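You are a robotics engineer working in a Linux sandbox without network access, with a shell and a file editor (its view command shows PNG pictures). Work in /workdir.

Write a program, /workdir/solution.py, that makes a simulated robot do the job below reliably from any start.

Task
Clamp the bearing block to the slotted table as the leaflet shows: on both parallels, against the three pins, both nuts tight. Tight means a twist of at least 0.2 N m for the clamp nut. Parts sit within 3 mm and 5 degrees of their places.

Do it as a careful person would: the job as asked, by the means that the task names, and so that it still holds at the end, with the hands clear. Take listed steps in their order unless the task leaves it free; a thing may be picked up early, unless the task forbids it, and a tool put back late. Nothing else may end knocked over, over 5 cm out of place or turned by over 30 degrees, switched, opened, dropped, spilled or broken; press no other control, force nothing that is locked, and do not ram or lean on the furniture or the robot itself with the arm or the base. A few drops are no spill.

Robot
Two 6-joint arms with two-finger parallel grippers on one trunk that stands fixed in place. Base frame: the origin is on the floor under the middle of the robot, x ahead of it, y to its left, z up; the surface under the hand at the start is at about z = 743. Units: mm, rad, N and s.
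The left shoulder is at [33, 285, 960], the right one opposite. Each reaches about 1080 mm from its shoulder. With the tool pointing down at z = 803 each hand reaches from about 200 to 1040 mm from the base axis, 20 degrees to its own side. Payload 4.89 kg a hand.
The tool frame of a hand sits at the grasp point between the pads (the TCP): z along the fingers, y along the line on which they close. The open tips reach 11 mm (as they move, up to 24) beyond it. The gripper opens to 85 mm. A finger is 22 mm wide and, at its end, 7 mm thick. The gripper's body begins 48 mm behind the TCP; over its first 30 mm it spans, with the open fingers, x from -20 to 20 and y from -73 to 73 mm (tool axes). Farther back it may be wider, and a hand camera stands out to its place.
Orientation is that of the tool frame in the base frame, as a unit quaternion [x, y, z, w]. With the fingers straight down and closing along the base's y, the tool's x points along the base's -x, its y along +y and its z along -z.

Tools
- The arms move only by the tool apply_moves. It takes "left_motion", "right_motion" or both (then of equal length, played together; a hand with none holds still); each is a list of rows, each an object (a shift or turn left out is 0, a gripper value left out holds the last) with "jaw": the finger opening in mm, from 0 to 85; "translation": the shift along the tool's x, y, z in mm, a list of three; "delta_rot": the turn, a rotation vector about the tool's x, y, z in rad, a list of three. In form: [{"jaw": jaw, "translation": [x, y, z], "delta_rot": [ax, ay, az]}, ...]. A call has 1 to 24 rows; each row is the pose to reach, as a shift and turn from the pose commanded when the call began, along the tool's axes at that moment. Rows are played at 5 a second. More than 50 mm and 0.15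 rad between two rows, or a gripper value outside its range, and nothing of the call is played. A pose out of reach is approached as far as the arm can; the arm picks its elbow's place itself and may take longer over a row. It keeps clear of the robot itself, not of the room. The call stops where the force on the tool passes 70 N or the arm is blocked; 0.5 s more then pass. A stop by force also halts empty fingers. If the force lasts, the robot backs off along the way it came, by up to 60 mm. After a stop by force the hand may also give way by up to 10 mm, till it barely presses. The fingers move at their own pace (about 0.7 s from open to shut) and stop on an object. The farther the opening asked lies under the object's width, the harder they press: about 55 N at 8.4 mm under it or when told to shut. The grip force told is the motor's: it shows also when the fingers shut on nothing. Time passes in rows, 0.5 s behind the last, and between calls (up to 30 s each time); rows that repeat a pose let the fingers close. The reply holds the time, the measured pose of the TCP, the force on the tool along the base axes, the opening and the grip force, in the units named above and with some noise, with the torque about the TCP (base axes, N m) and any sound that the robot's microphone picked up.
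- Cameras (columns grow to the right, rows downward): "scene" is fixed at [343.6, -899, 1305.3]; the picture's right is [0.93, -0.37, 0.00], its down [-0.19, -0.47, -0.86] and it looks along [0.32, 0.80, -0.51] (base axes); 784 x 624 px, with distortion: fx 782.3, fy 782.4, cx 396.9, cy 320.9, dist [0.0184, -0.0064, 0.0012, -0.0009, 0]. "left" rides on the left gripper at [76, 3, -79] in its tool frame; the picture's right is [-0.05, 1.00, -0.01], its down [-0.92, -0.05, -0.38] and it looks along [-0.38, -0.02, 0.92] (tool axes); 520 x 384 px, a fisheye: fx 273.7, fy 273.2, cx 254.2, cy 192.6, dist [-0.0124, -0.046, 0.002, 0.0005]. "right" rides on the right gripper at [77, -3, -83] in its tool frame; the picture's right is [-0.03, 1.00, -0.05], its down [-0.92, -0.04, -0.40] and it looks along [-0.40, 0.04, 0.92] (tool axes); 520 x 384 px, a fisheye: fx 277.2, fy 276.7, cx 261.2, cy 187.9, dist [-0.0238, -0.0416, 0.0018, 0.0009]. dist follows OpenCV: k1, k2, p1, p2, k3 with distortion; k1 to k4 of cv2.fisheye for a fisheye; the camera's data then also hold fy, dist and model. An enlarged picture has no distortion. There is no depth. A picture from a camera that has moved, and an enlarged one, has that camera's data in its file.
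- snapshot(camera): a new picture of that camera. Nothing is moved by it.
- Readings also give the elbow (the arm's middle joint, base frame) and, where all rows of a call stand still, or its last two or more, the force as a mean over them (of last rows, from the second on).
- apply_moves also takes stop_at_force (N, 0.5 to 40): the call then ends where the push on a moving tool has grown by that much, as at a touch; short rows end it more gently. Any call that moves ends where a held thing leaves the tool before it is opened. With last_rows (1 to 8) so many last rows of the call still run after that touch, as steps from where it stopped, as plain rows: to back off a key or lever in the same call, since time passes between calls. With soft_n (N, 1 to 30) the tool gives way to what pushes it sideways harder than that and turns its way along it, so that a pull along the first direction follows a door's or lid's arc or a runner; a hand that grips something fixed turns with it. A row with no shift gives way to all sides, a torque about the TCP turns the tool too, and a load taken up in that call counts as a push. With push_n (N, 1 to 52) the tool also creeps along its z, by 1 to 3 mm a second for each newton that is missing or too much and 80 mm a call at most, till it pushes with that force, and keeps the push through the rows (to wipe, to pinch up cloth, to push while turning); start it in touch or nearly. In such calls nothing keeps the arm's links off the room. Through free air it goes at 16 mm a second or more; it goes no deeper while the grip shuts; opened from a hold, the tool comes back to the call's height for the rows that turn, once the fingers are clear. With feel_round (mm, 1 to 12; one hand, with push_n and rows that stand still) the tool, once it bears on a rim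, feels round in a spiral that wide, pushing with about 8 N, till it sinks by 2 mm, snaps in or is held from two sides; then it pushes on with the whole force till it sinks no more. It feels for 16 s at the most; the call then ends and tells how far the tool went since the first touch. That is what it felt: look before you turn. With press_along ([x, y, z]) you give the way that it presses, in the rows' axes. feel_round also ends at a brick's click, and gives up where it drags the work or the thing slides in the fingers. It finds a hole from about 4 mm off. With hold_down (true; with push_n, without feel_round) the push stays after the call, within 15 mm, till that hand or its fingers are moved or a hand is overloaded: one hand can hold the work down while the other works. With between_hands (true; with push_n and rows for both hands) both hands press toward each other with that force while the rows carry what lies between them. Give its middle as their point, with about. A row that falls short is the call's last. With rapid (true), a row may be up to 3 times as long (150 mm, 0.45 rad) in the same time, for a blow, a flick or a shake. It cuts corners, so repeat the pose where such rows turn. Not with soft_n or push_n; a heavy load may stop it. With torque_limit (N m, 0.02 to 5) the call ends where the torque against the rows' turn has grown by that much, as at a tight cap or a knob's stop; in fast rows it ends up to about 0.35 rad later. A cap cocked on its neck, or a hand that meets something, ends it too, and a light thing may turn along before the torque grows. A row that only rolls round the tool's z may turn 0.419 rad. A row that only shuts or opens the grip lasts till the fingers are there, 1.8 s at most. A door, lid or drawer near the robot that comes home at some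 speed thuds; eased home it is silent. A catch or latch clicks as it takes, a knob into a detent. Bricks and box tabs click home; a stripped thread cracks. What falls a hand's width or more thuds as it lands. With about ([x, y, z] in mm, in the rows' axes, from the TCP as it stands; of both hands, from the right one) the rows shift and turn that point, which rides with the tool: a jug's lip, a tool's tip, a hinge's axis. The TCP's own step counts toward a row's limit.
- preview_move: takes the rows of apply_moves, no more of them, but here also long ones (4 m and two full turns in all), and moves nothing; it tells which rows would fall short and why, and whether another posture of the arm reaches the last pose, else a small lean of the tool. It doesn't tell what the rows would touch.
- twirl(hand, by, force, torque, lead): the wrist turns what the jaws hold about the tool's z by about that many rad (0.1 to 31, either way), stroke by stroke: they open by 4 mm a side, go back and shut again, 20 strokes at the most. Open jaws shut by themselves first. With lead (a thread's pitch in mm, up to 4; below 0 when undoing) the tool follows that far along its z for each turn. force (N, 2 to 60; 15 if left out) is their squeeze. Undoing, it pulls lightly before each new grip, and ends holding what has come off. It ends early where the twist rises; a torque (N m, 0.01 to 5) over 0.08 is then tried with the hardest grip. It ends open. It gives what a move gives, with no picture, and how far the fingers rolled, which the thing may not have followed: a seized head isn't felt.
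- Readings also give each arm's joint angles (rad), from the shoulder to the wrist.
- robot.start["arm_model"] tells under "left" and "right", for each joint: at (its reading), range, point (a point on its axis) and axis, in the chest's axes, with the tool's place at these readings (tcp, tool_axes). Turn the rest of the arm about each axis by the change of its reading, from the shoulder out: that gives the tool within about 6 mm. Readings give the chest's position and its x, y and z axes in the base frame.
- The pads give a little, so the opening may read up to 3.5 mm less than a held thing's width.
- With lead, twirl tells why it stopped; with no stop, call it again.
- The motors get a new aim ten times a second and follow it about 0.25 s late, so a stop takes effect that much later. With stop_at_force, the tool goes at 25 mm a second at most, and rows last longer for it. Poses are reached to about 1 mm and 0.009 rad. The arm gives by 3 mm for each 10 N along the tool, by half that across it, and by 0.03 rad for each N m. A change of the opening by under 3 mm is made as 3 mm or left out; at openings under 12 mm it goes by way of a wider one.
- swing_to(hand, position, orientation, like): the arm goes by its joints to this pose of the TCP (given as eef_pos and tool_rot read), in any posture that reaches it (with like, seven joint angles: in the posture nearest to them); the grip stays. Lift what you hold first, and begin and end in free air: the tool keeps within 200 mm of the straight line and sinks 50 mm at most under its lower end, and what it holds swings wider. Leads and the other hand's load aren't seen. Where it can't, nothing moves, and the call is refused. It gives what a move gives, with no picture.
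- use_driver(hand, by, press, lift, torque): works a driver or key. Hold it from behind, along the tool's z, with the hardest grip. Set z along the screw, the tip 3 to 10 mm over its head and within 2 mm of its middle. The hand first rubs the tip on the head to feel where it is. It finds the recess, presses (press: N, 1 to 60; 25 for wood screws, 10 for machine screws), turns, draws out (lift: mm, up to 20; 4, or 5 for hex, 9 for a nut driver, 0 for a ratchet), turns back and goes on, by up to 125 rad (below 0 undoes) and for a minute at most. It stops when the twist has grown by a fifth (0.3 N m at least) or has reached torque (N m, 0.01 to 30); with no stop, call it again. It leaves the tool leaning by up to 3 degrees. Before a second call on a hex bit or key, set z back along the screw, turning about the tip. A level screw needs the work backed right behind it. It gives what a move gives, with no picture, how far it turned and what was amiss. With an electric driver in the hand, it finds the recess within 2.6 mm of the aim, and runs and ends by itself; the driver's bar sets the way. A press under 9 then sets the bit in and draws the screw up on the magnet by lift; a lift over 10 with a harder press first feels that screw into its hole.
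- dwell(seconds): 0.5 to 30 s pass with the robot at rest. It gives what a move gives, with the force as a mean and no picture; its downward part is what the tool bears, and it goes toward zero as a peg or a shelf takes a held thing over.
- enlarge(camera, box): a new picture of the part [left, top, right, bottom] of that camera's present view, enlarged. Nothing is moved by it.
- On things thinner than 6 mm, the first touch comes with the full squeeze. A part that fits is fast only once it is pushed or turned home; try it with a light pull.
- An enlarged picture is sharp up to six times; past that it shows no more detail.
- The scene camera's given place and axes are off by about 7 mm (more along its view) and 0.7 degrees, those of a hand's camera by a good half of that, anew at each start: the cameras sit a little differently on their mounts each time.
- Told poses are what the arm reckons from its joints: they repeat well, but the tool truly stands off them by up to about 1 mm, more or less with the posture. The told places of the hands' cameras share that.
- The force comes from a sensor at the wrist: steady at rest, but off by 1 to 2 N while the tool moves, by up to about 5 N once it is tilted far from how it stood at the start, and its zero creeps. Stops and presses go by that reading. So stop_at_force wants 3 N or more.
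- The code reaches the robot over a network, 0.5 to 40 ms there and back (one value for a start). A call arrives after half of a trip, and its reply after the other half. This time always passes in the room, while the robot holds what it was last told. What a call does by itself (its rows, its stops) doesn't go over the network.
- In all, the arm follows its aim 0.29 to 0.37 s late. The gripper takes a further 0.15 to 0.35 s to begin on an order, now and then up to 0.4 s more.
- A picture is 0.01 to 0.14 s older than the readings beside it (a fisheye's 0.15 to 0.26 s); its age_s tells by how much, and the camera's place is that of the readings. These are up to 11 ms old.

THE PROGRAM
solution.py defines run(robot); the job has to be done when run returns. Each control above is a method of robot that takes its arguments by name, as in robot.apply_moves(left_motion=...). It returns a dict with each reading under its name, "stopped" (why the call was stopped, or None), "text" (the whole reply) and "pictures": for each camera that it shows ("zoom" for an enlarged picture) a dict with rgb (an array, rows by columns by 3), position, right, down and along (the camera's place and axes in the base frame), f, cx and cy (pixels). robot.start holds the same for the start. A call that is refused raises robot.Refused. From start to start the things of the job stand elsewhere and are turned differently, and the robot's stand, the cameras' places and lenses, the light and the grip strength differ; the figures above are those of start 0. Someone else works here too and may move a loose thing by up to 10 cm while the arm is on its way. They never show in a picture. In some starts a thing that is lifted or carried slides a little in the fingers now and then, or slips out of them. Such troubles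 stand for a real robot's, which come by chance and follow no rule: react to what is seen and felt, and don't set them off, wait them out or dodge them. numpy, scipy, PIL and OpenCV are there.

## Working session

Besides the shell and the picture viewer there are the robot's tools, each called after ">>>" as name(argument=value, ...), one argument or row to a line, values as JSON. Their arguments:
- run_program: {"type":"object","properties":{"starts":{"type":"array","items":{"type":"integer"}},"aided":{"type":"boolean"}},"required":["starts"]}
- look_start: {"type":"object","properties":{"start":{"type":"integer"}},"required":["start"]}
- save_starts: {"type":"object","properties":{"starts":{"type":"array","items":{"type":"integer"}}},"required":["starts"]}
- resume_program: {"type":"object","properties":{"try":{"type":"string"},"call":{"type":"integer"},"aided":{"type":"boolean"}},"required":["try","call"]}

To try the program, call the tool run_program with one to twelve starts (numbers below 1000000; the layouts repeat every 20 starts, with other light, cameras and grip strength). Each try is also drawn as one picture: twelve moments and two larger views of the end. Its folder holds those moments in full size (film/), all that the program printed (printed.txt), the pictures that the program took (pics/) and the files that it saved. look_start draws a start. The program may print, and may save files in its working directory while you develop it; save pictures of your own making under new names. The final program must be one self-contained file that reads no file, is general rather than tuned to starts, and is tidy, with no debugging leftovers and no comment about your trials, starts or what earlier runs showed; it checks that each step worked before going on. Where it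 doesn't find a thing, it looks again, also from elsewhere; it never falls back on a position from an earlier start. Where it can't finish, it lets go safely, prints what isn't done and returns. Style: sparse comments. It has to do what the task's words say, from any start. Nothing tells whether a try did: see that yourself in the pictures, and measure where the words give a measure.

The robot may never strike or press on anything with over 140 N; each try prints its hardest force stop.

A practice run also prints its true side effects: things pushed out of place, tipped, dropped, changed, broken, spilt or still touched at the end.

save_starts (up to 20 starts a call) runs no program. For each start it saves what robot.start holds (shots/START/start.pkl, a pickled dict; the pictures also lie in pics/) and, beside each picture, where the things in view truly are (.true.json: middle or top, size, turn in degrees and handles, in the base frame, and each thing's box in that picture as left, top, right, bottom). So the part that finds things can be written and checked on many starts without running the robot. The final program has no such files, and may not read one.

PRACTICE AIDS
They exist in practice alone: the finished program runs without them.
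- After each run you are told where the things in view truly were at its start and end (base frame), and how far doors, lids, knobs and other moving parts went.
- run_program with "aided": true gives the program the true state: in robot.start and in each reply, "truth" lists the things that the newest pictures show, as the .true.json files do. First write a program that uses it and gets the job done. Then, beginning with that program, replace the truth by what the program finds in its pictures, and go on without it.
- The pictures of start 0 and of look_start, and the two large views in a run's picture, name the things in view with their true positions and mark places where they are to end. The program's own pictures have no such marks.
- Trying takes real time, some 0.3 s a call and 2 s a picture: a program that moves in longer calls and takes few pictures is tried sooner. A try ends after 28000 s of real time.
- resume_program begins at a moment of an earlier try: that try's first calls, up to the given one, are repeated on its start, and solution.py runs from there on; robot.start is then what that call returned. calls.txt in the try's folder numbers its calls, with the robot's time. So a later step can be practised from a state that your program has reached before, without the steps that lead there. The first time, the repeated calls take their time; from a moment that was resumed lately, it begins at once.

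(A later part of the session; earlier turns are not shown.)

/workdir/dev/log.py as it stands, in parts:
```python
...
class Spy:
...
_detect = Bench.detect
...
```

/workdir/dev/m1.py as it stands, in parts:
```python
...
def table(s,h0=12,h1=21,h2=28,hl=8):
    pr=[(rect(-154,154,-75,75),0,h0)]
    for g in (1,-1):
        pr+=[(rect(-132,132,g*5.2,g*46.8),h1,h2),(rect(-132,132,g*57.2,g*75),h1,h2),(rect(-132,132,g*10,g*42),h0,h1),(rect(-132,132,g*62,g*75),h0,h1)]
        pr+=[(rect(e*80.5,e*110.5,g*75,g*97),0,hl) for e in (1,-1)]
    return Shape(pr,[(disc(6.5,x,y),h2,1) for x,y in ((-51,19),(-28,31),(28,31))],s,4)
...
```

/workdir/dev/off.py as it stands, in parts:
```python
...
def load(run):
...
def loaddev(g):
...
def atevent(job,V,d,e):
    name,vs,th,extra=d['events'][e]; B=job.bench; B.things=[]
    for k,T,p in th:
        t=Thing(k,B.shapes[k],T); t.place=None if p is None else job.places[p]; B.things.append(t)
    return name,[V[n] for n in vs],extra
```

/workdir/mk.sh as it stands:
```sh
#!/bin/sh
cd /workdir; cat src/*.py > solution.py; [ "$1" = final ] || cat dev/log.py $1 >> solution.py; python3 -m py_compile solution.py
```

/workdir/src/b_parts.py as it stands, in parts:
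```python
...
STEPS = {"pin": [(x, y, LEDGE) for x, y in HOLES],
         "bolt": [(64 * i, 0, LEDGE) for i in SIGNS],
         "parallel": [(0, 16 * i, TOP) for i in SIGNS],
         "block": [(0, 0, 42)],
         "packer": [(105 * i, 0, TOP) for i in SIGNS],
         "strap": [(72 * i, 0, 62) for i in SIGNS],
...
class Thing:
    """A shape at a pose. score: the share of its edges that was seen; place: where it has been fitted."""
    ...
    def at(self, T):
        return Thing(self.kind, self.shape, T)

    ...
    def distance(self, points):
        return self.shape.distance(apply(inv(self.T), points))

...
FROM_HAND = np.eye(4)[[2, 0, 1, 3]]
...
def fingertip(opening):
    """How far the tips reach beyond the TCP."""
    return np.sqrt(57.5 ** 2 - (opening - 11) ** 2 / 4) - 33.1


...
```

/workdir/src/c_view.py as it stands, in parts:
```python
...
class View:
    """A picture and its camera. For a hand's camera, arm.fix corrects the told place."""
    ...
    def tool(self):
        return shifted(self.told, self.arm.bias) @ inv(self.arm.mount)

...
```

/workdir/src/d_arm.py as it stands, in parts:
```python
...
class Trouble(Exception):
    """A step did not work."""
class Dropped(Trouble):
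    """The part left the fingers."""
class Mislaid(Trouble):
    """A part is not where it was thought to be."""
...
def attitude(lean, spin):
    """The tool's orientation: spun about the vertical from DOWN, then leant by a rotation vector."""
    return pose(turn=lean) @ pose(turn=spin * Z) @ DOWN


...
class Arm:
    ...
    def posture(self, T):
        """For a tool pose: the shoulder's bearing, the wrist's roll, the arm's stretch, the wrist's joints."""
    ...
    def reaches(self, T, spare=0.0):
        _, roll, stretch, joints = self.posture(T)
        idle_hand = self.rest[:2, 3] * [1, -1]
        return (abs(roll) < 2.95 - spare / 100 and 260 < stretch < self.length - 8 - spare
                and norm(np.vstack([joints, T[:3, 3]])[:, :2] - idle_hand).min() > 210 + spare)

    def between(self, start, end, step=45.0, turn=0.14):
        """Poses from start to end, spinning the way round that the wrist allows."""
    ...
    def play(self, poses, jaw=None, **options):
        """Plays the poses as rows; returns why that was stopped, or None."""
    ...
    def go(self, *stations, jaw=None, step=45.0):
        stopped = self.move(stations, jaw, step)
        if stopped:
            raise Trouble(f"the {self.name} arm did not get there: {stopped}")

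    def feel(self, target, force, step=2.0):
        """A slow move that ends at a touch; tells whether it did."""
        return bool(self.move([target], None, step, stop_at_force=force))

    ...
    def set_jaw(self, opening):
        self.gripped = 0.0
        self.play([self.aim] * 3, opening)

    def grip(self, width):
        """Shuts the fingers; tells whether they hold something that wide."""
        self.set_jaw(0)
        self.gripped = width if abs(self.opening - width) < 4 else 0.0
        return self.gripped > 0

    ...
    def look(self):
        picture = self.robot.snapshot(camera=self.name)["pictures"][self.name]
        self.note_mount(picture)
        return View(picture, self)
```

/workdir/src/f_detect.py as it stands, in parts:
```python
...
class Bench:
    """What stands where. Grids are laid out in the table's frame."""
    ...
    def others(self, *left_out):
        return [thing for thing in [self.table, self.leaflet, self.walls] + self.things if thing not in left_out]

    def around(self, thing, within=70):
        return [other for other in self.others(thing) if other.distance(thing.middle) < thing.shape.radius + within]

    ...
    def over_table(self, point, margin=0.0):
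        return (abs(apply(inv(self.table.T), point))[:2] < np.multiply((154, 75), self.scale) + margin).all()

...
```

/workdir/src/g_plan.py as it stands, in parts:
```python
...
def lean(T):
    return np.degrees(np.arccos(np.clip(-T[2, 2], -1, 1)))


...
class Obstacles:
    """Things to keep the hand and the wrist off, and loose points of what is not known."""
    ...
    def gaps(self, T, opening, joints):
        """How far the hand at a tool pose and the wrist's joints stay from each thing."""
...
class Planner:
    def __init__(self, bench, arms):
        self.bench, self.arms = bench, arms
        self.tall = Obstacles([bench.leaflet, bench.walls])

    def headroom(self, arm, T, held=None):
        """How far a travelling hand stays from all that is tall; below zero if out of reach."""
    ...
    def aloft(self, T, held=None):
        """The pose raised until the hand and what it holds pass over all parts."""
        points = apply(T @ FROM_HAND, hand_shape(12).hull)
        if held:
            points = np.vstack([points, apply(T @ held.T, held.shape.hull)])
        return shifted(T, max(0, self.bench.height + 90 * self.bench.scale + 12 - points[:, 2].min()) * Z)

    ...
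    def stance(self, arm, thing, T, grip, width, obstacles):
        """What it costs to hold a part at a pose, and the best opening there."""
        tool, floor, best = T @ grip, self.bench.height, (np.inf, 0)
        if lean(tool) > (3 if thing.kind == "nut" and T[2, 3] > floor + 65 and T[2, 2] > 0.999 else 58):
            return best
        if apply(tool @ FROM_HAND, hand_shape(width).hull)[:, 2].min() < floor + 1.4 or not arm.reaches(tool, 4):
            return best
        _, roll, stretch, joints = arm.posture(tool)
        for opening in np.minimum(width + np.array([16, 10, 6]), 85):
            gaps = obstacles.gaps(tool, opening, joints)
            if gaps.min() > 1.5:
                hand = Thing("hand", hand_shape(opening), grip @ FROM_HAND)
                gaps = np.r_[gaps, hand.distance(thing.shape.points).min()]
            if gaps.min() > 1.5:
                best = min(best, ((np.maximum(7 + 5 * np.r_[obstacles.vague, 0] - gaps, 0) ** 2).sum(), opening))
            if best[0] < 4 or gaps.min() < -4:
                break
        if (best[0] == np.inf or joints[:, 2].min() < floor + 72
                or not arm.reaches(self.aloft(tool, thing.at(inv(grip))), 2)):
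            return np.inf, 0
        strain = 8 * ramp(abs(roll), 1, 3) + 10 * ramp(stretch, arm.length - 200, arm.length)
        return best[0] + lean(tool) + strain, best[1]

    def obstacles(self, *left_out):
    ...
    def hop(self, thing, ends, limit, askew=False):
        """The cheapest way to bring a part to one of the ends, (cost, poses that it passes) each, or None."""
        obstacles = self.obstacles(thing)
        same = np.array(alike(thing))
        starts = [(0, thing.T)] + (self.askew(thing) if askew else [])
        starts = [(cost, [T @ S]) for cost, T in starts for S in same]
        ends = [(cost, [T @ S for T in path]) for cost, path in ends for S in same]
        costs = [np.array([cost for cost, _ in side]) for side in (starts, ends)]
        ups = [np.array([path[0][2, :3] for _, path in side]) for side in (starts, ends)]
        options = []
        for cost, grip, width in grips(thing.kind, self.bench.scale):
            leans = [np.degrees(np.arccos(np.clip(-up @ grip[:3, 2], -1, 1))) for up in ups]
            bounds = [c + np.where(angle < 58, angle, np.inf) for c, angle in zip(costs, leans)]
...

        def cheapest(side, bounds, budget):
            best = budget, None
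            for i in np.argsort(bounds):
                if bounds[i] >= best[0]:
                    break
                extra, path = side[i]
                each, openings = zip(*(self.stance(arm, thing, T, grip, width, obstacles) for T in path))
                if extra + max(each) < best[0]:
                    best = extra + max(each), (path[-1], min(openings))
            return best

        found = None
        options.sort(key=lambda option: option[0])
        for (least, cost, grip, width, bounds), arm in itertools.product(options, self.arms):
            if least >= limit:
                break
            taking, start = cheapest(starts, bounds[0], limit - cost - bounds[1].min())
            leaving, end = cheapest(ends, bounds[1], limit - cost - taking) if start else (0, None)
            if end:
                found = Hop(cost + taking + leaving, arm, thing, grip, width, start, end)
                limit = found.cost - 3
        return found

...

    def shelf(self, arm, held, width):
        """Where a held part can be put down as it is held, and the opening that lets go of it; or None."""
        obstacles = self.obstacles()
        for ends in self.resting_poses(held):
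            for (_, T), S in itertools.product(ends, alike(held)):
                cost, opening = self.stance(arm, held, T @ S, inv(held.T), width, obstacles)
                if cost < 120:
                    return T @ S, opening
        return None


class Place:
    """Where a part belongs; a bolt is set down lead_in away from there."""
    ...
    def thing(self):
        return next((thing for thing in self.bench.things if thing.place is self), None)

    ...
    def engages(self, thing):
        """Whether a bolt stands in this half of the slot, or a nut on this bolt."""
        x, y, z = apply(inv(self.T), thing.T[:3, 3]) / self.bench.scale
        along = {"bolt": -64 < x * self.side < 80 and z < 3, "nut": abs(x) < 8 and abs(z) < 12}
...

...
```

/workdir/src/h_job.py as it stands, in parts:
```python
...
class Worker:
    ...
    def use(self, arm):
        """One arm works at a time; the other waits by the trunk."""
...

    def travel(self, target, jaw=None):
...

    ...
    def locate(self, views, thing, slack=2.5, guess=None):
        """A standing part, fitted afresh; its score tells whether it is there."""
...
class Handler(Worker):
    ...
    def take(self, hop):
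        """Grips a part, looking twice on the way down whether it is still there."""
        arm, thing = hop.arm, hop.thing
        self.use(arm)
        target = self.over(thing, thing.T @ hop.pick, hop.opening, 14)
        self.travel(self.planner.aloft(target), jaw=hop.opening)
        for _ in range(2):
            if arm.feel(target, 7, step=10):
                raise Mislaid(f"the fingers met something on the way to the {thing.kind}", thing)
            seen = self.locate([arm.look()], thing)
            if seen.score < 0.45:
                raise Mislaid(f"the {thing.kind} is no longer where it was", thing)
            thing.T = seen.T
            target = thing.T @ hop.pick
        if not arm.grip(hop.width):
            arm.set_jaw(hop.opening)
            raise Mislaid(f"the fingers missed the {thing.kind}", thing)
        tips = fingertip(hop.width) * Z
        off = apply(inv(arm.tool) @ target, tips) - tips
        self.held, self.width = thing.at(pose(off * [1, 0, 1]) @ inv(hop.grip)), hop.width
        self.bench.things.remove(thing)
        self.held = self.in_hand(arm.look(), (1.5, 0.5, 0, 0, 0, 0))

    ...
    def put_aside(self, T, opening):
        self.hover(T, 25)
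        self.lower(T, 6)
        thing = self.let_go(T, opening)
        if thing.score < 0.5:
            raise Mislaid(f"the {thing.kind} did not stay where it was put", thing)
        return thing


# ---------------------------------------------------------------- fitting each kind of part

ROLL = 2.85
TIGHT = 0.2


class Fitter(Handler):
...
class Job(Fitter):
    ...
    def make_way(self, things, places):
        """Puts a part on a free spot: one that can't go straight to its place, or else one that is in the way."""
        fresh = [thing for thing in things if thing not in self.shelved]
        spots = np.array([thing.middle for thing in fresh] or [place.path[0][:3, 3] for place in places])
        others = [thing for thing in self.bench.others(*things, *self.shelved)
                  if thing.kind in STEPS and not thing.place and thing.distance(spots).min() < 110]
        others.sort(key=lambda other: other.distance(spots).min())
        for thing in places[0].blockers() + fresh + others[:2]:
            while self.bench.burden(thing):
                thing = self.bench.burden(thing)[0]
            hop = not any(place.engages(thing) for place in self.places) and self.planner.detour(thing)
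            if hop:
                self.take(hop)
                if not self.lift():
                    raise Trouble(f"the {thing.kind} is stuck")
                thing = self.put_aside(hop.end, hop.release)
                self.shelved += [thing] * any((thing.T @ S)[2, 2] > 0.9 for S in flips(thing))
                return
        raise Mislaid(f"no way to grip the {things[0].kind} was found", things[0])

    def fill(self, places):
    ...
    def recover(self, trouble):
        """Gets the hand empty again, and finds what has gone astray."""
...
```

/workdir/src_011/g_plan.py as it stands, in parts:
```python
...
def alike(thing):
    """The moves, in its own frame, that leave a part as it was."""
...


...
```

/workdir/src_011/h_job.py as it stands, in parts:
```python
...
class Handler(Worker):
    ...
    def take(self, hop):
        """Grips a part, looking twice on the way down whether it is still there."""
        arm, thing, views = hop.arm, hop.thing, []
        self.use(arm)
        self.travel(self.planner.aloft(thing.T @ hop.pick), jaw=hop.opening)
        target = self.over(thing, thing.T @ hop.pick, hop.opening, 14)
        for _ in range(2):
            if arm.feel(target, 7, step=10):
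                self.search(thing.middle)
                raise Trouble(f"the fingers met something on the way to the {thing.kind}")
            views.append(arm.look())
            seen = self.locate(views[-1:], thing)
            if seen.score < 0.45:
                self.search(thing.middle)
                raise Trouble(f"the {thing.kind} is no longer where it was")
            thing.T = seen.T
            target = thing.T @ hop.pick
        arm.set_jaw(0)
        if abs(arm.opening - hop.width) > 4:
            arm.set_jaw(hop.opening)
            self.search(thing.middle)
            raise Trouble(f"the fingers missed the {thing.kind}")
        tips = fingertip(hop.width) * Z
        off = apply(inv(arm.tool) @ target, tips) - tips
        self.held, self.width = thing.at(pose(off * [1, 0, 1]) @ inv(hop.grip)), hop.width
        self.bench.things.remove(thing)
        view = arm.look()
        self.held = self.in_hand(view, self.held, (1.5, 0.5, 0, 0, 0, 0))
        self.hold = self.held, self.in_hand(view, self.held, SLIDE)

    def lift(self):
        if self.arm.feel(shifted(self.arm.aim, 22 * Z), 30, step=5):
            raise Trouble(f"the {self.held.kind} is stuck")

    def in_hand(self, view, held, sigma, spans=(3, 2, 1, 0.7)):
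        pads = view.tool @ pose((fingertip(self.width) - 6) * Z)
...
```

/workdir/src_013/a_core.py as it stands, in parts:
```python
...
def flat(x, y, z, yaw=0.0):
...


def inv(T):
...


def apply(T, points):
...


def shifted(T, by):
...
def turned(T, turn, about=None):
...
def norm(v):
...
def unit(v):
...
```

View /workdir/v/a.png

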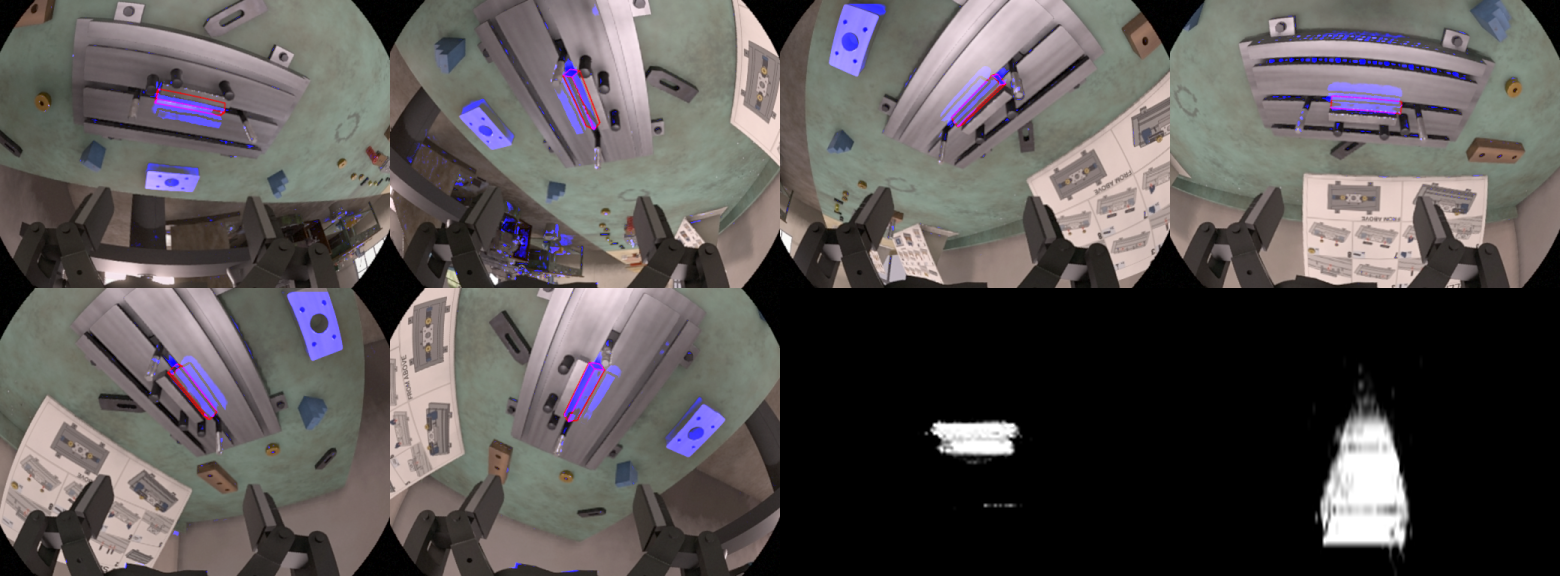

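```bash
cd /workdir && timeout 60 python3 - <<'E'
from dev.ed import *
sub('src/g_plan.py','''    def shelf(self, arm, held, width):
''','''    def stroke(self, thing):
        """How shut fingertips on a part's top can draw it toward the open: the arm, its pose, the shift; or None."""
        column = thing.middle + np.arange(0, thing.shape.radius, 0.5)[:, None] * Z
        top = column[np.flatnonzero(thing.distance(column) < 0.3)[-1]]
        near, obstacles = self.bench.around(thing), self.obstacles(thing)

        def room(way):
            return sum(min(other.distance(thing.points + share * way + 5 * Z).min(), 20)
                       for other in near for share in (0.3, 0.6, 1)) - 0.1 * way[0]

        headings = np.radians(np.arange(0, 360, 30))
        ways = sorted((apply(flat(0, 0, 0, angle), 25 * X) for angle in headings), key=room, reverse=True)
        for way, slant, arm, spin in itertools.product(ways[:4], (0, 0.3, 0.6, 0.9), self.arms, headings):
            T = attitude(slant * unit(np.cross(top - arm.base, Z)), spin)
            T = shifted(T, top - fingertip(0) * T[:3, 2])
            if all(arm.reaches(P, 4) and obstacles.gaps(P, 0, arm.posture(P)[3]).min() > -0.5
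                   for P in (self.aloft(T), T, shifted(T, way))):
                return arm, T, way
        return None

    def shelf(self, arm, held, width):
''')
sub('src/h_job.py','''            seen = self.locate([arm.look()], thing)
            if seen.score < 0.45:
''','''            view = arm.look()
            seen = self.locate([view], thing)
            if thing.kind == "nut":
                upturned = thing.at(turned(thing.T, np.pi * thing.T[:3, 1], thing.middle))
                if self.locate([view], thing, guess=upturned).score > max(seen.score + 0.1, 0.65):
                    thing.T = upturned.T
                    raise Trouble("the nut lies the other way up")
            if seen.score < 0.45:
''','''            raise Mislaid(f"the {thing.kind} did not stay where it was put", thing)
        return thing
''','''            raise Mislaid(f"the {thing.kind} did not stay where it was put", thing)
        return thing

    def drag(self, arm, T, way):
        self.use(arm)
        self.travel(self.planner.aloft(T), jaw=0)
        if not arm.feel(shifted(T, 6 * Z), 5, step=5) and arm.feel(shifted(T, -5 * Z), 5):
            arm.go(shifted(arm.aim, -3 * Z))
            arm.feel(shifted(arm.aim, way), 25)
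''','''        raise Mislaid(f"no way to grip the {things[0].kind} was found", things[0])
''','''        stroke = not any(place.engages(things[0]) for place in self.places) and self.planner.stroke(things[0])
        if stroke:
            self.drag(*stroke)
        raise Mislaid(f"no way to grip the {things[0].kind} was found", things[0])
''')
E
cat > dev/t32.py <<'E'
from dev.off import *
job,V,B,d=loaddev('015_start57')
name,views,extra=atevent(job,V,d,16); print(name)
t=[t for t in B.things if t.kind=='parallel' and not t.place][0]
t0=time.time(); s=job.planner.stroke(t); print(time.time()-t0)
if s: print(s[0].name, inv(B.table.T)@s[1], B.table.T[:3,:3].T@s[2])
E
timeout 200 python3 -m dev.t32; sed -n '405,413p' runs/015_start57/log.txt | sed 's/  */ /g'; ls dev
```

```text
way
0.04405331611633301
left [[ 1.    0.01 -0.   -3.55]
 [ 0.01 -1.   -0.    0.85]
 [-0.    0.   -1.   64.59]
 [ 0.    0.    0.    1.  ]] [  0.23 -25.     0.  ]
#409 lower<put_aside l 6 [ 136.2 -175.5 32.5] F [ 0.3 -0.5 -1.5] M0.03 o 24.0 
#410 lower<put_aside l 6 [ 136.5 -174.8 26.8] F [ 0.1 -0.6 0.1] M0.04 o 24.0 TOUCH
#411 set_jaw<let_go l [ 136.5 -174.8 26.8] F [ 0.4 -0.6 -0.1] M0.03 o 40.5 
#412 let_go<put_aside l [ 136.4 -175.3 59.3] F [ 0.6 -0.5 -1.0] M0.02 o 40.5 
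 fit71 locate strap d [1.1 0.3 0.0] r [0.0 0.0 0.1] score 0.94 at [ 143.1 -169.7 6.1]
MAKEWAY e16
SLOWHOP parallel 32 30s False
TROUBLE no way to grip the parallel was found
#414 search<recover l [ 136.7 -175.2 128.5] F [ 0.4 -0.3 -1.0] M0.00 o 40.5 
base0.py
drop.py
e1.py
e2.py
e3.py
e4.py
ed.py
ev.py
h1.py
h2.py
hall.py
hu.py
lg.sh
log.py
m1.py
mc.py
off.py
pair.py
rep.py
show.py
t1.py
t10.py
t2.py
t20.py
t21.py
t22.py
t23.py
t24.py
t25.py
t3.py
t30.py
t31.py
t32.py
t4.py
t5.py
t6.py
t7.py
t8.py
t9.py
tw.py
u.py
```

```bash
cd /workdir && cat dev/u.py | head -30; cat > dev/resume.py <<'E'


# ======== dev: resume from a logged event (v/resume.txt: run event arm [search])
def survey(self):
    run, e, hand, *more = open('/workdir/v/resume.txt').read().split()
    d = pickle.load(open('/workdir/runs/%s/dev.pkl' % run, 'rb')); e = int(e)
    arms = {a.name: a for a in self.arms}
    for n, a in arms.items(): a.fix, a.bias, a.mount = d['arms'][n]; a.aim = a.tool; a.mounts = [a.mount] * 50
    self.arm = arms[hand]
    def view(n):
        v = d['views'][n]; t = v['told']; a = arms[v['arm']]; keep = a.reading; a.reading = dict(keep); a.reading[a.name + '_opening'] = v['opening']
        w = View(dict(rgb=cv2.imdecode(v['png'], 1), right=t[:3, 0], down=t[:3, 1], along=t[:3, 2], position=t[:3, 3], f=v['focal'][0], fy=v['focal'][1], cx=v['centre'][0] + .5, cy=v['centre'][1] + .5, model=v['model'], dist=v['dist']), a)
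        a.reading = keep; w.n = len(VIEWS); VIEWS.append(v); return w
    T, s, L, _ = d['bench']; B = self.bench = Bench(T, s, L @ inv(FROM_HAND)); self.planner = Planner(B, self.arms)
    _detect(B, [view(n) for n in d['events'][0][1]]); B.things = []
    places = [Place(B, k, *p) for k, ps in STEPS.items() for p in ps]
    Job.places = property(lambda self: places, lambda self, v: None)
    for k, P, p in d['events'][e][2]:
        t = Thing(k, B.shapes[k], P, 0.8); t.place = None if p is None else places[p]; B.things.append(t)
    good = [ev for ev in d['events'][:e] if ev[0] == 'verify' and len([1 for k, P, p in ev[2] if k in STEPS]) == 14 and all(p is not None for k, P, p in ev[2] if B.over_table(P[:3, 3]))]
    for ev in good[:1] + good[-1:]:
        self.records.append(([view(n) for n in ev[1]], B.others()[:3] + [places[p].thing for k, P, p in ev[2] if p is not None and places[p].thing]))
    if more: self.recover(Dropped('resumed'))
Job.survey = survey
E
echo "015_start57 16 left" > v/resume.txt; sh mk.sh dev/resume.py; sed -n '410,416p' runs/015_start57/calls.txt | cut -c1-150
```

```text
import numpy as np,cv2,pickle
def loadpkl(g):
    import glob
    d=pickle.load(open(glob.glob('/workdir/runs/'+g)[0]+'/dev.pkl','rb'))
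    class L(dict):
        def __missing__(s,k): return cv2.imdecode(s['png'],1)
    d['views']=[L(v) for v in d['views']]; return d
def sheet(ims,name,cols=3,size=None,rgb=True,labels=None):
    size=size or ims[0].shape[1::-1]
    ims=[cv2.resize(np.dstack([i]*3) if i.ndim==2 else i,size,interpolation=cv2.INTER_AREA if i.shape[1]>size[0] else cv2.INTER_CUBIC).astype(np.uint8) for i in ims]
    if labels:
        for i,l in zip(ims,labels): cv2.putText(i,str(l),(3,14),0,.5,(255,255,0),1)
    while len(ims)%cols: ims.append(ims[0]*0)
    o=np.vstack([np.hstack(ims[i:i+cols]) for i in range(0,len(ims),cols)])
    cv2.imwrite('/workdir/v/'+name+'.png',o[:,:,::-1] if rgb else o)
410 835.5 s apply_moves
411 837.2 s apply_moves
412 839.2 s apply_moves
413 839.2 s snapshot
414 870.6 s apply_moves
415 876.2 s apply_moves
416 876.2 s snapshot
```

>>> resume_program(
  try="015_start57",
  call=413,
)

```text
start 57: the program crashed; ended at 839 s after 0 calls; force stops 0; side effects: none; picture: runs/016_start57/film.png
truly, at the start (base frame, mm): bearing block middle [984.0, -220.0, 751.0], turned 107.0 degrees; stop pin middle [957.0, 241.0, 762.0], turned -67.0 degrees; stop pin middle [793.0, 254.0, 762.0], turned 175.0 degrees; stop pin middle [929.0, 107.0, 762.0], turned 45.0 degrees; tee bolt middle [843.0, 267.0, 775.0], turned -91.0 degrees; ground parallel middle [684.0, 73.0, 748.0], turned -59.0 degrees; stepped packer middle [657.0, 163.0, 763.0], turned -36.0 degrees; slotted strap middle [637.0, 366.0, 747.0], turned 56.0 degrees; tee bolt middle [900.0, -171.0, 775.0], turned -66.0 degrees; ground parallel middle [589.0, -23.0, 748.0], turned -111.0 degrees; stepped packer middle [647.0, -202.0, 763.0], turned 145.0 degrees; slotted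 strap middle [905.0, 16.0, 747.0], turned -39.0 degrees; clamp nut middle [748.0, 244.0, 748.0], turned 5.0 degrees; clamp nut middle [721.0, -383.0, 748.0], turned -124.0 degrees; dowel block middle [889.0, 298.0, 752.0], turned -91.0 degrees
truly, at the end (base frame, mm): bearing block middle [623.0, 22.0, 751.0], turned -88.0 degrees; stop pin middle [823.0, 6.0, 775.0], turned -67.0 degrees; stop pin middle [811.0, 86.0, 775.0], turned 154.0 degrees; stop pin middle [824.0, 62.0, 775.0], turned 5.0 degrees; tee bolt middle [793.0, 99.0, 788.0], turned -92.0 degrees; ground parallel middle [808.0, 34.0, 776.0], turned -91.0 degrees; stepped packer middle [657.0, 163.0, 763.0], turned -36.0 degrees; slotted strap middle [637.0, 366.0, 747.0], turned 56.0 degrees; tee bolt middle [792.0, -31.0, 788.0], turned -91.0 degrees; ground parallel middle [793.0, 37.0, 773.0], turned 89.0 degrees; stepped packer middle [647.0, -202.0, 763.0], turned 145.0 degrees; slotted strap middle [621.0, -107.0, 747.0], turned -46.0 degrees; clamp nut middle [748.0, 244.0, 748.0], turned 5.0 degrees; clamp nut middle [721.0, -383.0, 748.0], turned -124.0 degrees; die spring middle [782.0, -486.0, 764.0], turned -91.0 degrees; stripper nut middle [677.0, -525.0, 748.0], turned 89.0 degrees
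Traceback (most recent call last):
  File "solution.py", line 2065, in run
    _run(Spy(robot))
    ~~~~^^^^^^^^^^^^
  File "solution.py", line 1933, in run
    job = Job(robot)
  File "solution.py", line 2058, in init
    _init(self, robot); JOB[0] = self
    ~~~~~^^^^^^^^^^^^^
  File "solution.py", line 1828, in __init__
    super().__init__(robot)
    ~~~~~~~~~~~~~~~~^^^^^^^
  File "solution.py", line 1404, in __init__
    self.arms = [Arm(robot, name) for name in ("left", "right")]
                 ~~~^^^^^^^^^^^^^
  File "solution.py", line 557, in __init__
    self.note_mount(robot.start["pictures"][name])
                    ~~~~~~~~~~~~~~~~~~~~~~~^^^^^^
KeyError: 'right'

Traceback (most recent call last):
  File "solution.py", line 2070, in run
    arms={a.name: (a.fix, a.bias, a.mount) for a in j.arms}, start={k: v for k, v in robot.start.items()},
                                                    ^^^^^^
AttributeError: 'NoneType' object has no attribute 'arms'
```

```bash
cd /workdir && cat >> dev/resume.py <<'E'
_spy = Spy.__init__
def spy(self, robot):
    _spy(self, robot); old = pickle.load(open('/workdir/runs/%s/dev.pkl' % open('/workdir/v/resume.txt').read().split()[0], 'rb'))['start']
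    self.start = {**old, **robot.start, 'pictures': old['pictures'], 'arm_model': old['arm_model']}
Spy.__init__ = spy
E
sh mk.sh dev/resume.py
```

```text
(no output)
```

>>> resume_program(
  try="015_start57",
  call=412,
)

```text
start 57: the program ran to its end; ended at 1558 s after 224 calls; force stops 0; side effects: none; picture: runs/017_start57/film.png
truly, at the start (base frame, mm): bearing block middle [984.0, -220.0, 751.0], turned 107.0 degrees; stop pin middle [957.0, 241.0, 762.0], turned -67.0 degrees; stop pin middle [793.0, 254.0, 762.0], turned 175.0 degrees; stop pin middle [929.0, 107.0, 762.0], turned 45.0 degrees; tee bolt middle [843.0, 267.0, 775.0], turned -91.0 degrees; ground parallel middle [684.0, 73.0, 748.0], turned -59.0 degrees; stepped packer middle [657.0, 163.0, 763.0], turned -36.0 degrees; slotted strap middle [637.0, 366.0, 747.0], turned 56.0 degrees; tee bolt middle [900.0, -171.0, 775.0], turned -66.0 degrees; ground parallel middle [589.0, -23.0, 748.0], turned -111.0 degrees; stepped packer middle [647.0, -202.0, 763.0], turned 145.0 degrees; slotted strap middle [905.0, 16.0, 747.0], turned -39.0 degrees; clamp nut middle [748.0, 244.0, 748.0], turned 5.0 degrees; clamp nut middle [721.0, -383.0, 748.0], turned -124.0 degrees; dowel block middle [889.0, 298.0, 752.0], turned -91.0 degrees
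truly, at the end (base frame, mm): bearing block middle [623.0, 22.0, 751.0], turned -88.0 degrees; stop pin middle [823.0, 6.0, 775.0], turned -67.0 degrees; stop pin middle [811.0, 86.0, 775.0], turned 154.0 degrees; stop pin middle [824.0, 62.0, 775.0], turned 5.0 degrees; tee bolt middle [793.0, 99.0, 788.0], turned -92.0 degrees; ground parallel middle [808.0, 34.0, 776.0], turned -91.0 degrees; stepped packer middle [657.0, 163.0, 763.0], turned -36.0 degrees; slotted strap middle [637.0, 366.0, 747.0], turned 56.0 degrees; tee bolt middle [792.0, -31.0, 788.0], turned -91.0 degrees; ground parallel middle [784.0, 38.0, 775.0], turned 90.0 degrees; stepped packer middle [647.0, -202.0, 763.0], turned 145.0 degrees; slotted strap middle [621.0, -107.0, 747.0], turned -46.0 degrees; clamp nut middle [748.0, 244.0, 748.0], turned 5.0 degrees; clamp nut middle [721.0, -383.0, 748.0], turned -124.0 degrees
Not finished: the fingers met something on the way to the parallel. Not in place: parallel, block, packer, packer, strap, strap, nut, nut.
calls 224 pics 129 real 824
```

```bash
cd /workdir && grep -v "look_from\|VERIFY [bp][oi]" runs/017_start57/log.txt | sed 's/  */ /g' | cut -c1-200 | head -50
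```

```text
MAKEWAY e0
SLOWHOP parallel 32 32s False
#1 drag<make_way l [ -3.1 1.8 127.3] F [ 0.3 -0.2 -0.5] M0.02 o 0.0 
#2 drag<make_way l 5 [-3.1 1.7 70.9] F [ 0.7 -0.4 -0.4] M0.02 o 0.0 
#3 drag<make_way l 5 [-3.1 2.0 65.8] F [ 0.8 -0.7 0.2] M0.03 o 0.0 TOUCH
#4 drag<make_way l [-3.2 1.6 65.7] F [ 0.8 -0.5 5.0] M0.03 o 0.0 
#5 drag<make_way l 25 [ -3.5 -24.0 63.1] F [ 0.9 -0.1 -0.8] M0.01 o 0.0 
TROUBLE no way to grip the parallel was found
#6 search<recover l [ -3.4 -23.8 127.2] F [ 1.1 -0.6 -0.7] M0.00 o 0.0 
DETECT e1 1s block [ 14 -169 10] up1.00 0.95 missing []
INSPECT e2
 VERIFY parallel [-0.5 -0.0] 0.1 v79% s0.87 
 VERIFY parallel [-3.5 0.8 32.5] -0.0 v80% s0.00 GONE
HULL e3 parallel 4s parallel [-4 -8 34] up-0.00 0.88
MAKEWAY e4
SLOWHOP parallel 32 5s False
SLOWHOP parallel 32 13s True
TAKE parallel left cost 282 [-3.9 -8.0 34.3] -> [ -79.0 -195.0 6.1] lean 0/0 open 24/30 t=185
#33 take<take l [-22.0 -14.9 134.2] F [ 0.8 -0.2 -0.4] M0.04 o 24.9 
#34 take<take l [-27.1 -16.1 127.2] F [ 1.0 -0.2 -0.6] M0.03 o 24.9 
#35 take<take l 7 [-27.5 -16.0 78.9] F [ 1.0 -0.2 -0.2] M0.04 o 24.9 
 fit0 locate parallel d [ 0.2 -0.4 0.0] r [ 0.0 0.0 -0.1] score 0.91 at [-3.7 -8.4 34.3]
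#37 take<take l 7 [-27.2 -16.0 64.7] F [ 1.1 -0.1 0.6] M0.02 o 24.9 TOUCH
TROUBLE the fingers met something on the way to the parallel
#38 search<recover l [-27.1 -16.9 127.2] F [ 1.3 -0.2 -1.3] M0.03 o 24.9 
DETECT e5 3s block [ 14 -169 10] up1.00 0.95; packer [-128 -136 22] up1.00 0.81 missing []
INSPECT e6
 VERIFY parallel [-0.5 -0.0] 0.2 v93% s0.87 
 VERIFY parallel [-3.9 -8.2 34.3] 0.7 v97% s0.87 
MAKEWAY e7
SLOWHOP parallel 32 6s False
SLOWHOP parallel 32 12s True
TAKE parallel left cost 281 [-3.9 -8.2 34.3] -> [ -79.0 -195.0 6.1] lean 0/0 open 24/30 t=286
#64 take<take l [-21.5 -14.5 134.1] F [ 1.5 -0.5 -0.5] M0.03 o 24.0 
#65 take<take l [-27.1 -16.3 127.4] F [ 1.2 -0.8 -0.6] M0.02 o 24.0 
#66 take<take l 7 [-27.8 -16.7 78.3] F [ 1.3 -0.3 -0.6] M0.03 o 24.0 
 fit1 locate parallel d [ 0.0 -0.3 0.0] r [ 0.0 0.0 -0.2] score 0.92 at [-3.9 -8.5 34.3]
#68 take<take l 7 [-27.5 -15.9 64.6] F [ 1.0 -0.6 0.3] M0.04 o 24.0 TOUCH
TROUBLE the fingers met something on the way to the parallel
#69 search<recover l [-27.7 -16.1 127.7] F [ 1.2 -0.5 -1.4] M0.01 o 24.0 
DETECT e8 3s block [ 14 -169 10] up1.00 0.95; packer [-127 -136 22] up1.00 0.81 missing []
INSPECT e9
 VERIFY parallel [-0.5 0.0] 0.1 v93% s0.88 
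 VERIFY parallel [-3.9 -8.1 34.3] 0.6 v97% s0.89 
MAKEWAY e10
SLOWHOP parallel 32 6s False
SLOWHOP parallel 32 13s True
TAKE parallel left cost 282 [-3.9 -8.1 34.3] -> [ -79.0 -195.0 6.1] lean 0/0 open 24/30 t=390
#95 take<take l [-22.0 -14.8 134.7] F [ 0.8 -0.6 -0.8] M0.02 o 24.4 
#96 take<take l [-27.2 -16.3 127.0] F [ 1.2 -0.8 -0.4] M0.04 o 24.4 
```

```bash
cd /workdir && timeout 60 python3 - <<'E'
from dev.ed import *
sub('src/g_plan.py','''        obstacles = self.obstacles(thing)
        same = np.array(alike(thing))
''','''        at_end = self.obstacles(thing)
        at_start = self.obstacles() if askew else at_end
        same = np.array(alike(thing))
''','''        def cheapest(side, bounds, budget):
''','''        def cheapest(side, obstacles, bounds, budget):
''','cheapest(starts, bounds[0]','cheapest(starts, at_start, bounds[0]','cheapest(ends, bounds[1]','cheapest(ends, at_end, bounds[1]',
'''        self.tall = Obstacles([bench.leaflet, bench.walls])
''','''        self.tall = Obstacles([bench.leaflet, bench.walls])
        self.failed = []
''','''        return best[0] + lean(tool) + strain, best[1]
''','''        tips = fingertip(width) * Z
        failures = sum(norm(apply(P, tips) - apply(tool, tips)) < 7 and abs(P[:, 1] @ tool[:, 1]) > 0.92
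                       for P in self.failed)
        return best[0] + lean(tool) + strain + 15 * failures ** 2, best[1]
''')
sub('src/h_job.py','''            if arm.feel(target, 7, step=10):
''','''            if arm.feel(target, 7, step=10):
                self.planner.failed.append(thing.T @ hop.pick)
''','''        if not arm.grip(hop.width):
            arm.set_jaw(hop.opening)
''','''        if not arm.grip(hop.width):
            self.planner.failed.append(target)
            arm.set_jaw(hop.opening)
''','''            arm.go(shifted(arm.aim, -3 * Z))
            arm.feel(shifted(arm.aim, way), 25)
''','''            poses = [arm.aim] * 3 + arm.between(arm.aim, shifted(arm.aim, way), 2)
            arm.play(poses, push_n=8, press_along=(-arm.aim[2, :3]).tolist())
            arm.aim = arm.tool
''')
E
sh mk.sh dev/resume.py
```

```text
(no output)
```

>>> resume_program(
  try="015_start57",
  call=412,
)

```text
start 57: the program ran to its end; ended at 1642 s after 360 calls; force stops 0; side effects: none; picture: runs/018_start57/film.png
truly, at the start (base frame, mm): bearing block middle [984.0, -220.0, 751.0], turned 107.0 degrees; stop pin middle [957.0, 241.0, 762.0], turned -67.0 degrees; stop pin middle [793.0, 254.0, 762.0], turned 175.0 degrees; stop pin middle [929.0, 107.0, 762.0], turned 45.0 degrees; tee bolt middle [843.0, 267.0, 775.0], turned -91.0 degrees; ground parallel middle [684.0, 73.0, 748.0], turned -59.0 degrees; stepped packer middle [657.0, 163.0, 763.0], turned -36.0 degrees; slotted strap middle [637.0, 366.0, 747.0], turned 56.0 degrees; tee bolt middle [900.0, -171.0, 775.0], turned -66.0 degrees; ground parallel middle [589.0, -23.0, 748.0], turned -111.0 degrees; stepped packer middle [647.0, -202.0, 763.0],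 turned 145.0 degrees; slotted strap middle [905.0, 16.0, 747.0], turned -39.0 degrees; clamp nut middle [748.0, 244.0, 748.0], turned 5.0 degrees; clamp nut middle [721.0, -383.0, 748.0], turned -124.0 degrees; dowel block middle [889.0, 298.0, 752.0], turned -91.0 degrees
truly, at the end (base frame, mm): bearing block middle [793.0, 34.0, 793.0], turned -91.0 degrees; stop pin middle [824.0, 6.0, 775.0], turned -68.0 degrees; stop pin middle [824.0, 62.0, 775.0], turned 2.0 degrees; stepped packer middle [793.0, 139.0, 791.0], turned 89.0 degrees; slotted strap middle [793.0, 106.0, 809.0], turned 89.0 degrees; tee bolt middle [791.0, -30.0, 789.0], turned -94.0 degrees; ground parallel middle [777.0, 34.0, 776.0], turned -90.0 degrees; stepped packer middle [792.0, -72.0, 791.0], turned -90.0 degrees; slotted strap middle [792.0, -38.0, 809.0], turned -90.0 degrees; clamp nut middle [793.0, 99.0, 822.0], turned -83.0 degrees; clamp nut middle [791.0, -30.0, 822.0], turned 157.0 degrees
calls 360 pics 135 real 927
```

```bash
cd /workdir && timeout 60 python3 dev/rep.py 018 20; grep "drag" runs/018_start57/log.txt | sed 's/  */ /g' | cut -c1-220; echo "015_start54 34 left search" > v/resume.txt; sh mk.sh dev/resume.py
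```

```text
018_start57 seen 14 max  low  twist 0.53 0.82
   1:SLOWHOP parallel 32 5s False
   2:SLOWHOP parallel 32 33s False
   7:no way to grip the parallel was found
   31:VERIFY parallel [-3.5 0.8 32.5] -0.0 v81% s0.00 GONE
   32:HULL e3 parallel 4s parallel [-4 -8 34] up-0.00 0.86
   34:SLOWHOP parallel 32 6s False
   35:SLOWHOP parallel 32 30s True
   36:aside parallel left cost 397 [-4.1 -7.5 34.3] -> [-76.9 -190.0 6.1] lean 38/37
   55:aside parallel left cost 160 [-83.7 -189.9 6.1] -> [-218.0 -175.1 40.4] lean 38/53
   73:aside parallel left cost 139 [-218.3 -168.0 40.4] -> [-84.0 -190.0 0.0] lean 53/38
#1 drag<make_way l [ -3.1 1.8 127.3] F [ 0.3 -0.2 -0.5] M0.02 o 0.0 
#2 drag<make_way l 5 [-3.1 1.6 70.7] F [ 0.7 0.0 -0.2] M0.03 o 0.0 
#3 drag<make_way l 5 [-3.1 1.4 65.9] F [ 0.6 -0.5 1.0] M0.03 o 0.0 TOUCH
#4 drag<make_way l {'push_n': 8, 'press_along': [-8.647303594816297e-17, -8.671800205566485e-17, 1.0]} [ -3.2 -23.6 60.7] F [ 1.3 -0.3 -0.3] M0.03 o 0.0 
```

>>> resume_program(
  try="015_start54",
  call=733,
)

```text
start 54: the program ran to its end; ended at 1501 s after 1 calls; force stops 0; side effects: ts nut was dropped, not set down; picture: runs/019_start54/film.png
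truly, at the start (base frame, mm): bearing block middle [768.0, -316.0, 747.0], turned -124.0 degrees; stop pin middle [995.0, 179.0, 758.0], turned -19.0 degrees; stop pin middle [846.0, 164.0, 765.0], turned 167.0 degrees; stop pin middle [754.0, 134.0, 758.0], turned 149.0 degrees; tee bolt middle [782.0, 174.0, 771.0], turned -122.0 degrees; ground parallel middle [640.0, 187.0, 745.0], turned -68.0 degrees; stepped packer middle [778.0, 314.0, 759.0], turned -46.0 degrees; slotted strap middle [577.0, 1.0, 744.0], turned -2.0 degrees; tee bolt middle [649.0, -270.0, 771.0], turned -99.0 degrees; ground parallel middle [586.0, -167.0, 745.0], turned 29.0 degrees; stepped packer middle [658.0, -486.0, 759.0], turned -28.0 degrees; slotted strap middle [841.0, -460.0, 744.0], turned -101.0 degrees; clamp nut middle [707.0, 197.0, 745.0], turned 61.0 degrees; clamp nut middle [703.0, -440.0, 745.0], turned -28.0 degrees; dowel block middle [846.0, 164.0, 748.0], turned -70.0 degrees
truly, at the end (base frame, mm): bearing block middle [743.0, -46.0, 787.0], turned -99.0 degrees; stop pin middle [768.0, -76.0, 770.0], turned -20.0 degrees; stop pin middle [777.0, -24.0, 770.0], turned 126.0 degrees; stop pin middle [768.0, 0.0, 770.0], turned 88.0 degrees; tee bolt middle [752.0, 14.0, 783.0], turned -100.0 degrees; ground parallel middle [729.0, -43.0, 771.0], turned -99.0 degrees; stepped packer middle [759.0, 52.0, 785.0], turned 81.0 degrees; slotted strap middle [753.0, 22.0, 803.0], turned 81.0 degrees; tee bolt middle [734.0, -105.0, 783.0], turned -100.0 degrees; ground parallel middle [758.0, -48.0, 771.0], turned 81.0 degrees; stepped packer middle [728.0, -144.0, 785.0], turned -99.0 degrees; slotted strap middle [732.0, -114.0, 803.0], turned -99.0 degrees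; clamp nut middle [776.0, 184.0, 745.0], turned -117.0 degrees; clamp nut middle [703.0, -440.0, 745.0], turned -28.0 degrees; die spring middle [608.0, -527.0, 763.0], turned -63.0 degrees
Traceback (most recent call last):
  File "solution.py", line 2073, in run
    _run(Spy(robot))
    ~~~~^^^^^^^^^^^^
  File "solution.py", line 1943, in run
    job.work()
    ~~~~~~~~^^
  File "solution.py", line 1915, in work
    self.survey()
    ~~~~~~~~~~~^^
  File "solution.py", line 2103, in survey
    if more: self.recover(Dropped('resumed'))
             ~~~~~~~~~~~~^^^^^^^^^^^^^^^^^^^^
  File "solution.py", line 2057, in recover
    return _rec(self, trouble)
  File "solution.py", line 1897, in recover
    self.arm.set_jaw(self.width + 6)
                     ~~~~~~~~~~~^~~
TypeError: unsupported operand type(s) for +: 'NoneType' and 'int'

calls 1 pics 38 real 17
```

```bash
cd /workdir && sed -i "s/    if more: self.recover/    if more: self.width = 30; self.recover/" dev/resume.py && sh mk.sh dev/resume.py
```

```text
(no output)
```

>>> resume_program(
  try="015_start54",
  call=733,
)

```text
start 54: the program ran to its end; ended at 2191 s after 315 calls; force stops 0; side effects: ds low nut tipped; ds low nut was pushed out of place; picture: runs/020_start54/film.png
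truly, at the start (base frame, mm): bearing block middle [768.0, -316.0, 747.0], turned -124.0 degrees; stop pin middle [995.0, 179.0, 758.0], turned -19.0 degrees; stop pin middle [846.0, 164.0, 765.0], turned 167.0 degrees; stop pin middle [754.0, 134.0, 758.0], turned 149.0 degrees; tee bolt middle [782.0, 174.0, 771.0], turned -122.0 degrees; ground parallel middle [640.0, 187.0, 745.0], turned -68.0 degrees; stepped packer middle [778.0, 314.0, 759.0], turned -46.0 degrees; slotted strap middle [577.0, 1.0, 744.0], turned -2.0 degrees; tee bolt middle [649.0, -270.0, 771.0], turned -99.0 degrees; ground parallel middle [586.0, -167.0, 745.0], turned 29.0 degrees; stepped packer middle [658.0, -486.0, 759.0], turned -28.0 degrees; slotted strap middle [841.0, -460.0, 744.0], turned -101.0 degrees; clamp nut middle [707.0, 197.0, 745.0], turned 61.0 degrees; clamp nut middle [703.0, -440.0, 745.0], turned -28.0 degrees; dowel block middle [846.0, 164.0, 748.0], turned -70.0 degrees
truly, at the end (base frame, mm): bearing block middle [743.0, -46.0, 787.0], turned -99.0 degrees; stop pin middle [768.0, -76.0, 770.0], turned -20.0 degrees; stop pin middle [777.0, -24.0, 770.0], turned 126.0 degrees; ground parallel middle [729.0, -43.0, 771.0], turned -99.0 degrees; stepped packer middle [759.0, 52.0, 785.0], turned 81.0 degrees; slotted strap middle [754.0, 22.0, 802.0], turned 82.0 degrees; tee bolt middle [734.0, -104.0, 783.0], turned -99.0 degrees; stepped packer middle [728.0, -144.0, 785.0], turned -99.0 degrees; slotted strap middle [733.0, -114.0, 802.0], turned -99.0 degrees; clamp nut middle [753.0, 15.0, 815.0], turned -156.0 degrees; clamp nut middle [734.0, -104.0, 815.0], turned 17.0 degrees; die spring middle [608.0, -527.0, 763.0], turned -63.0 degrees
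calls 315 pics 126 real 710
```

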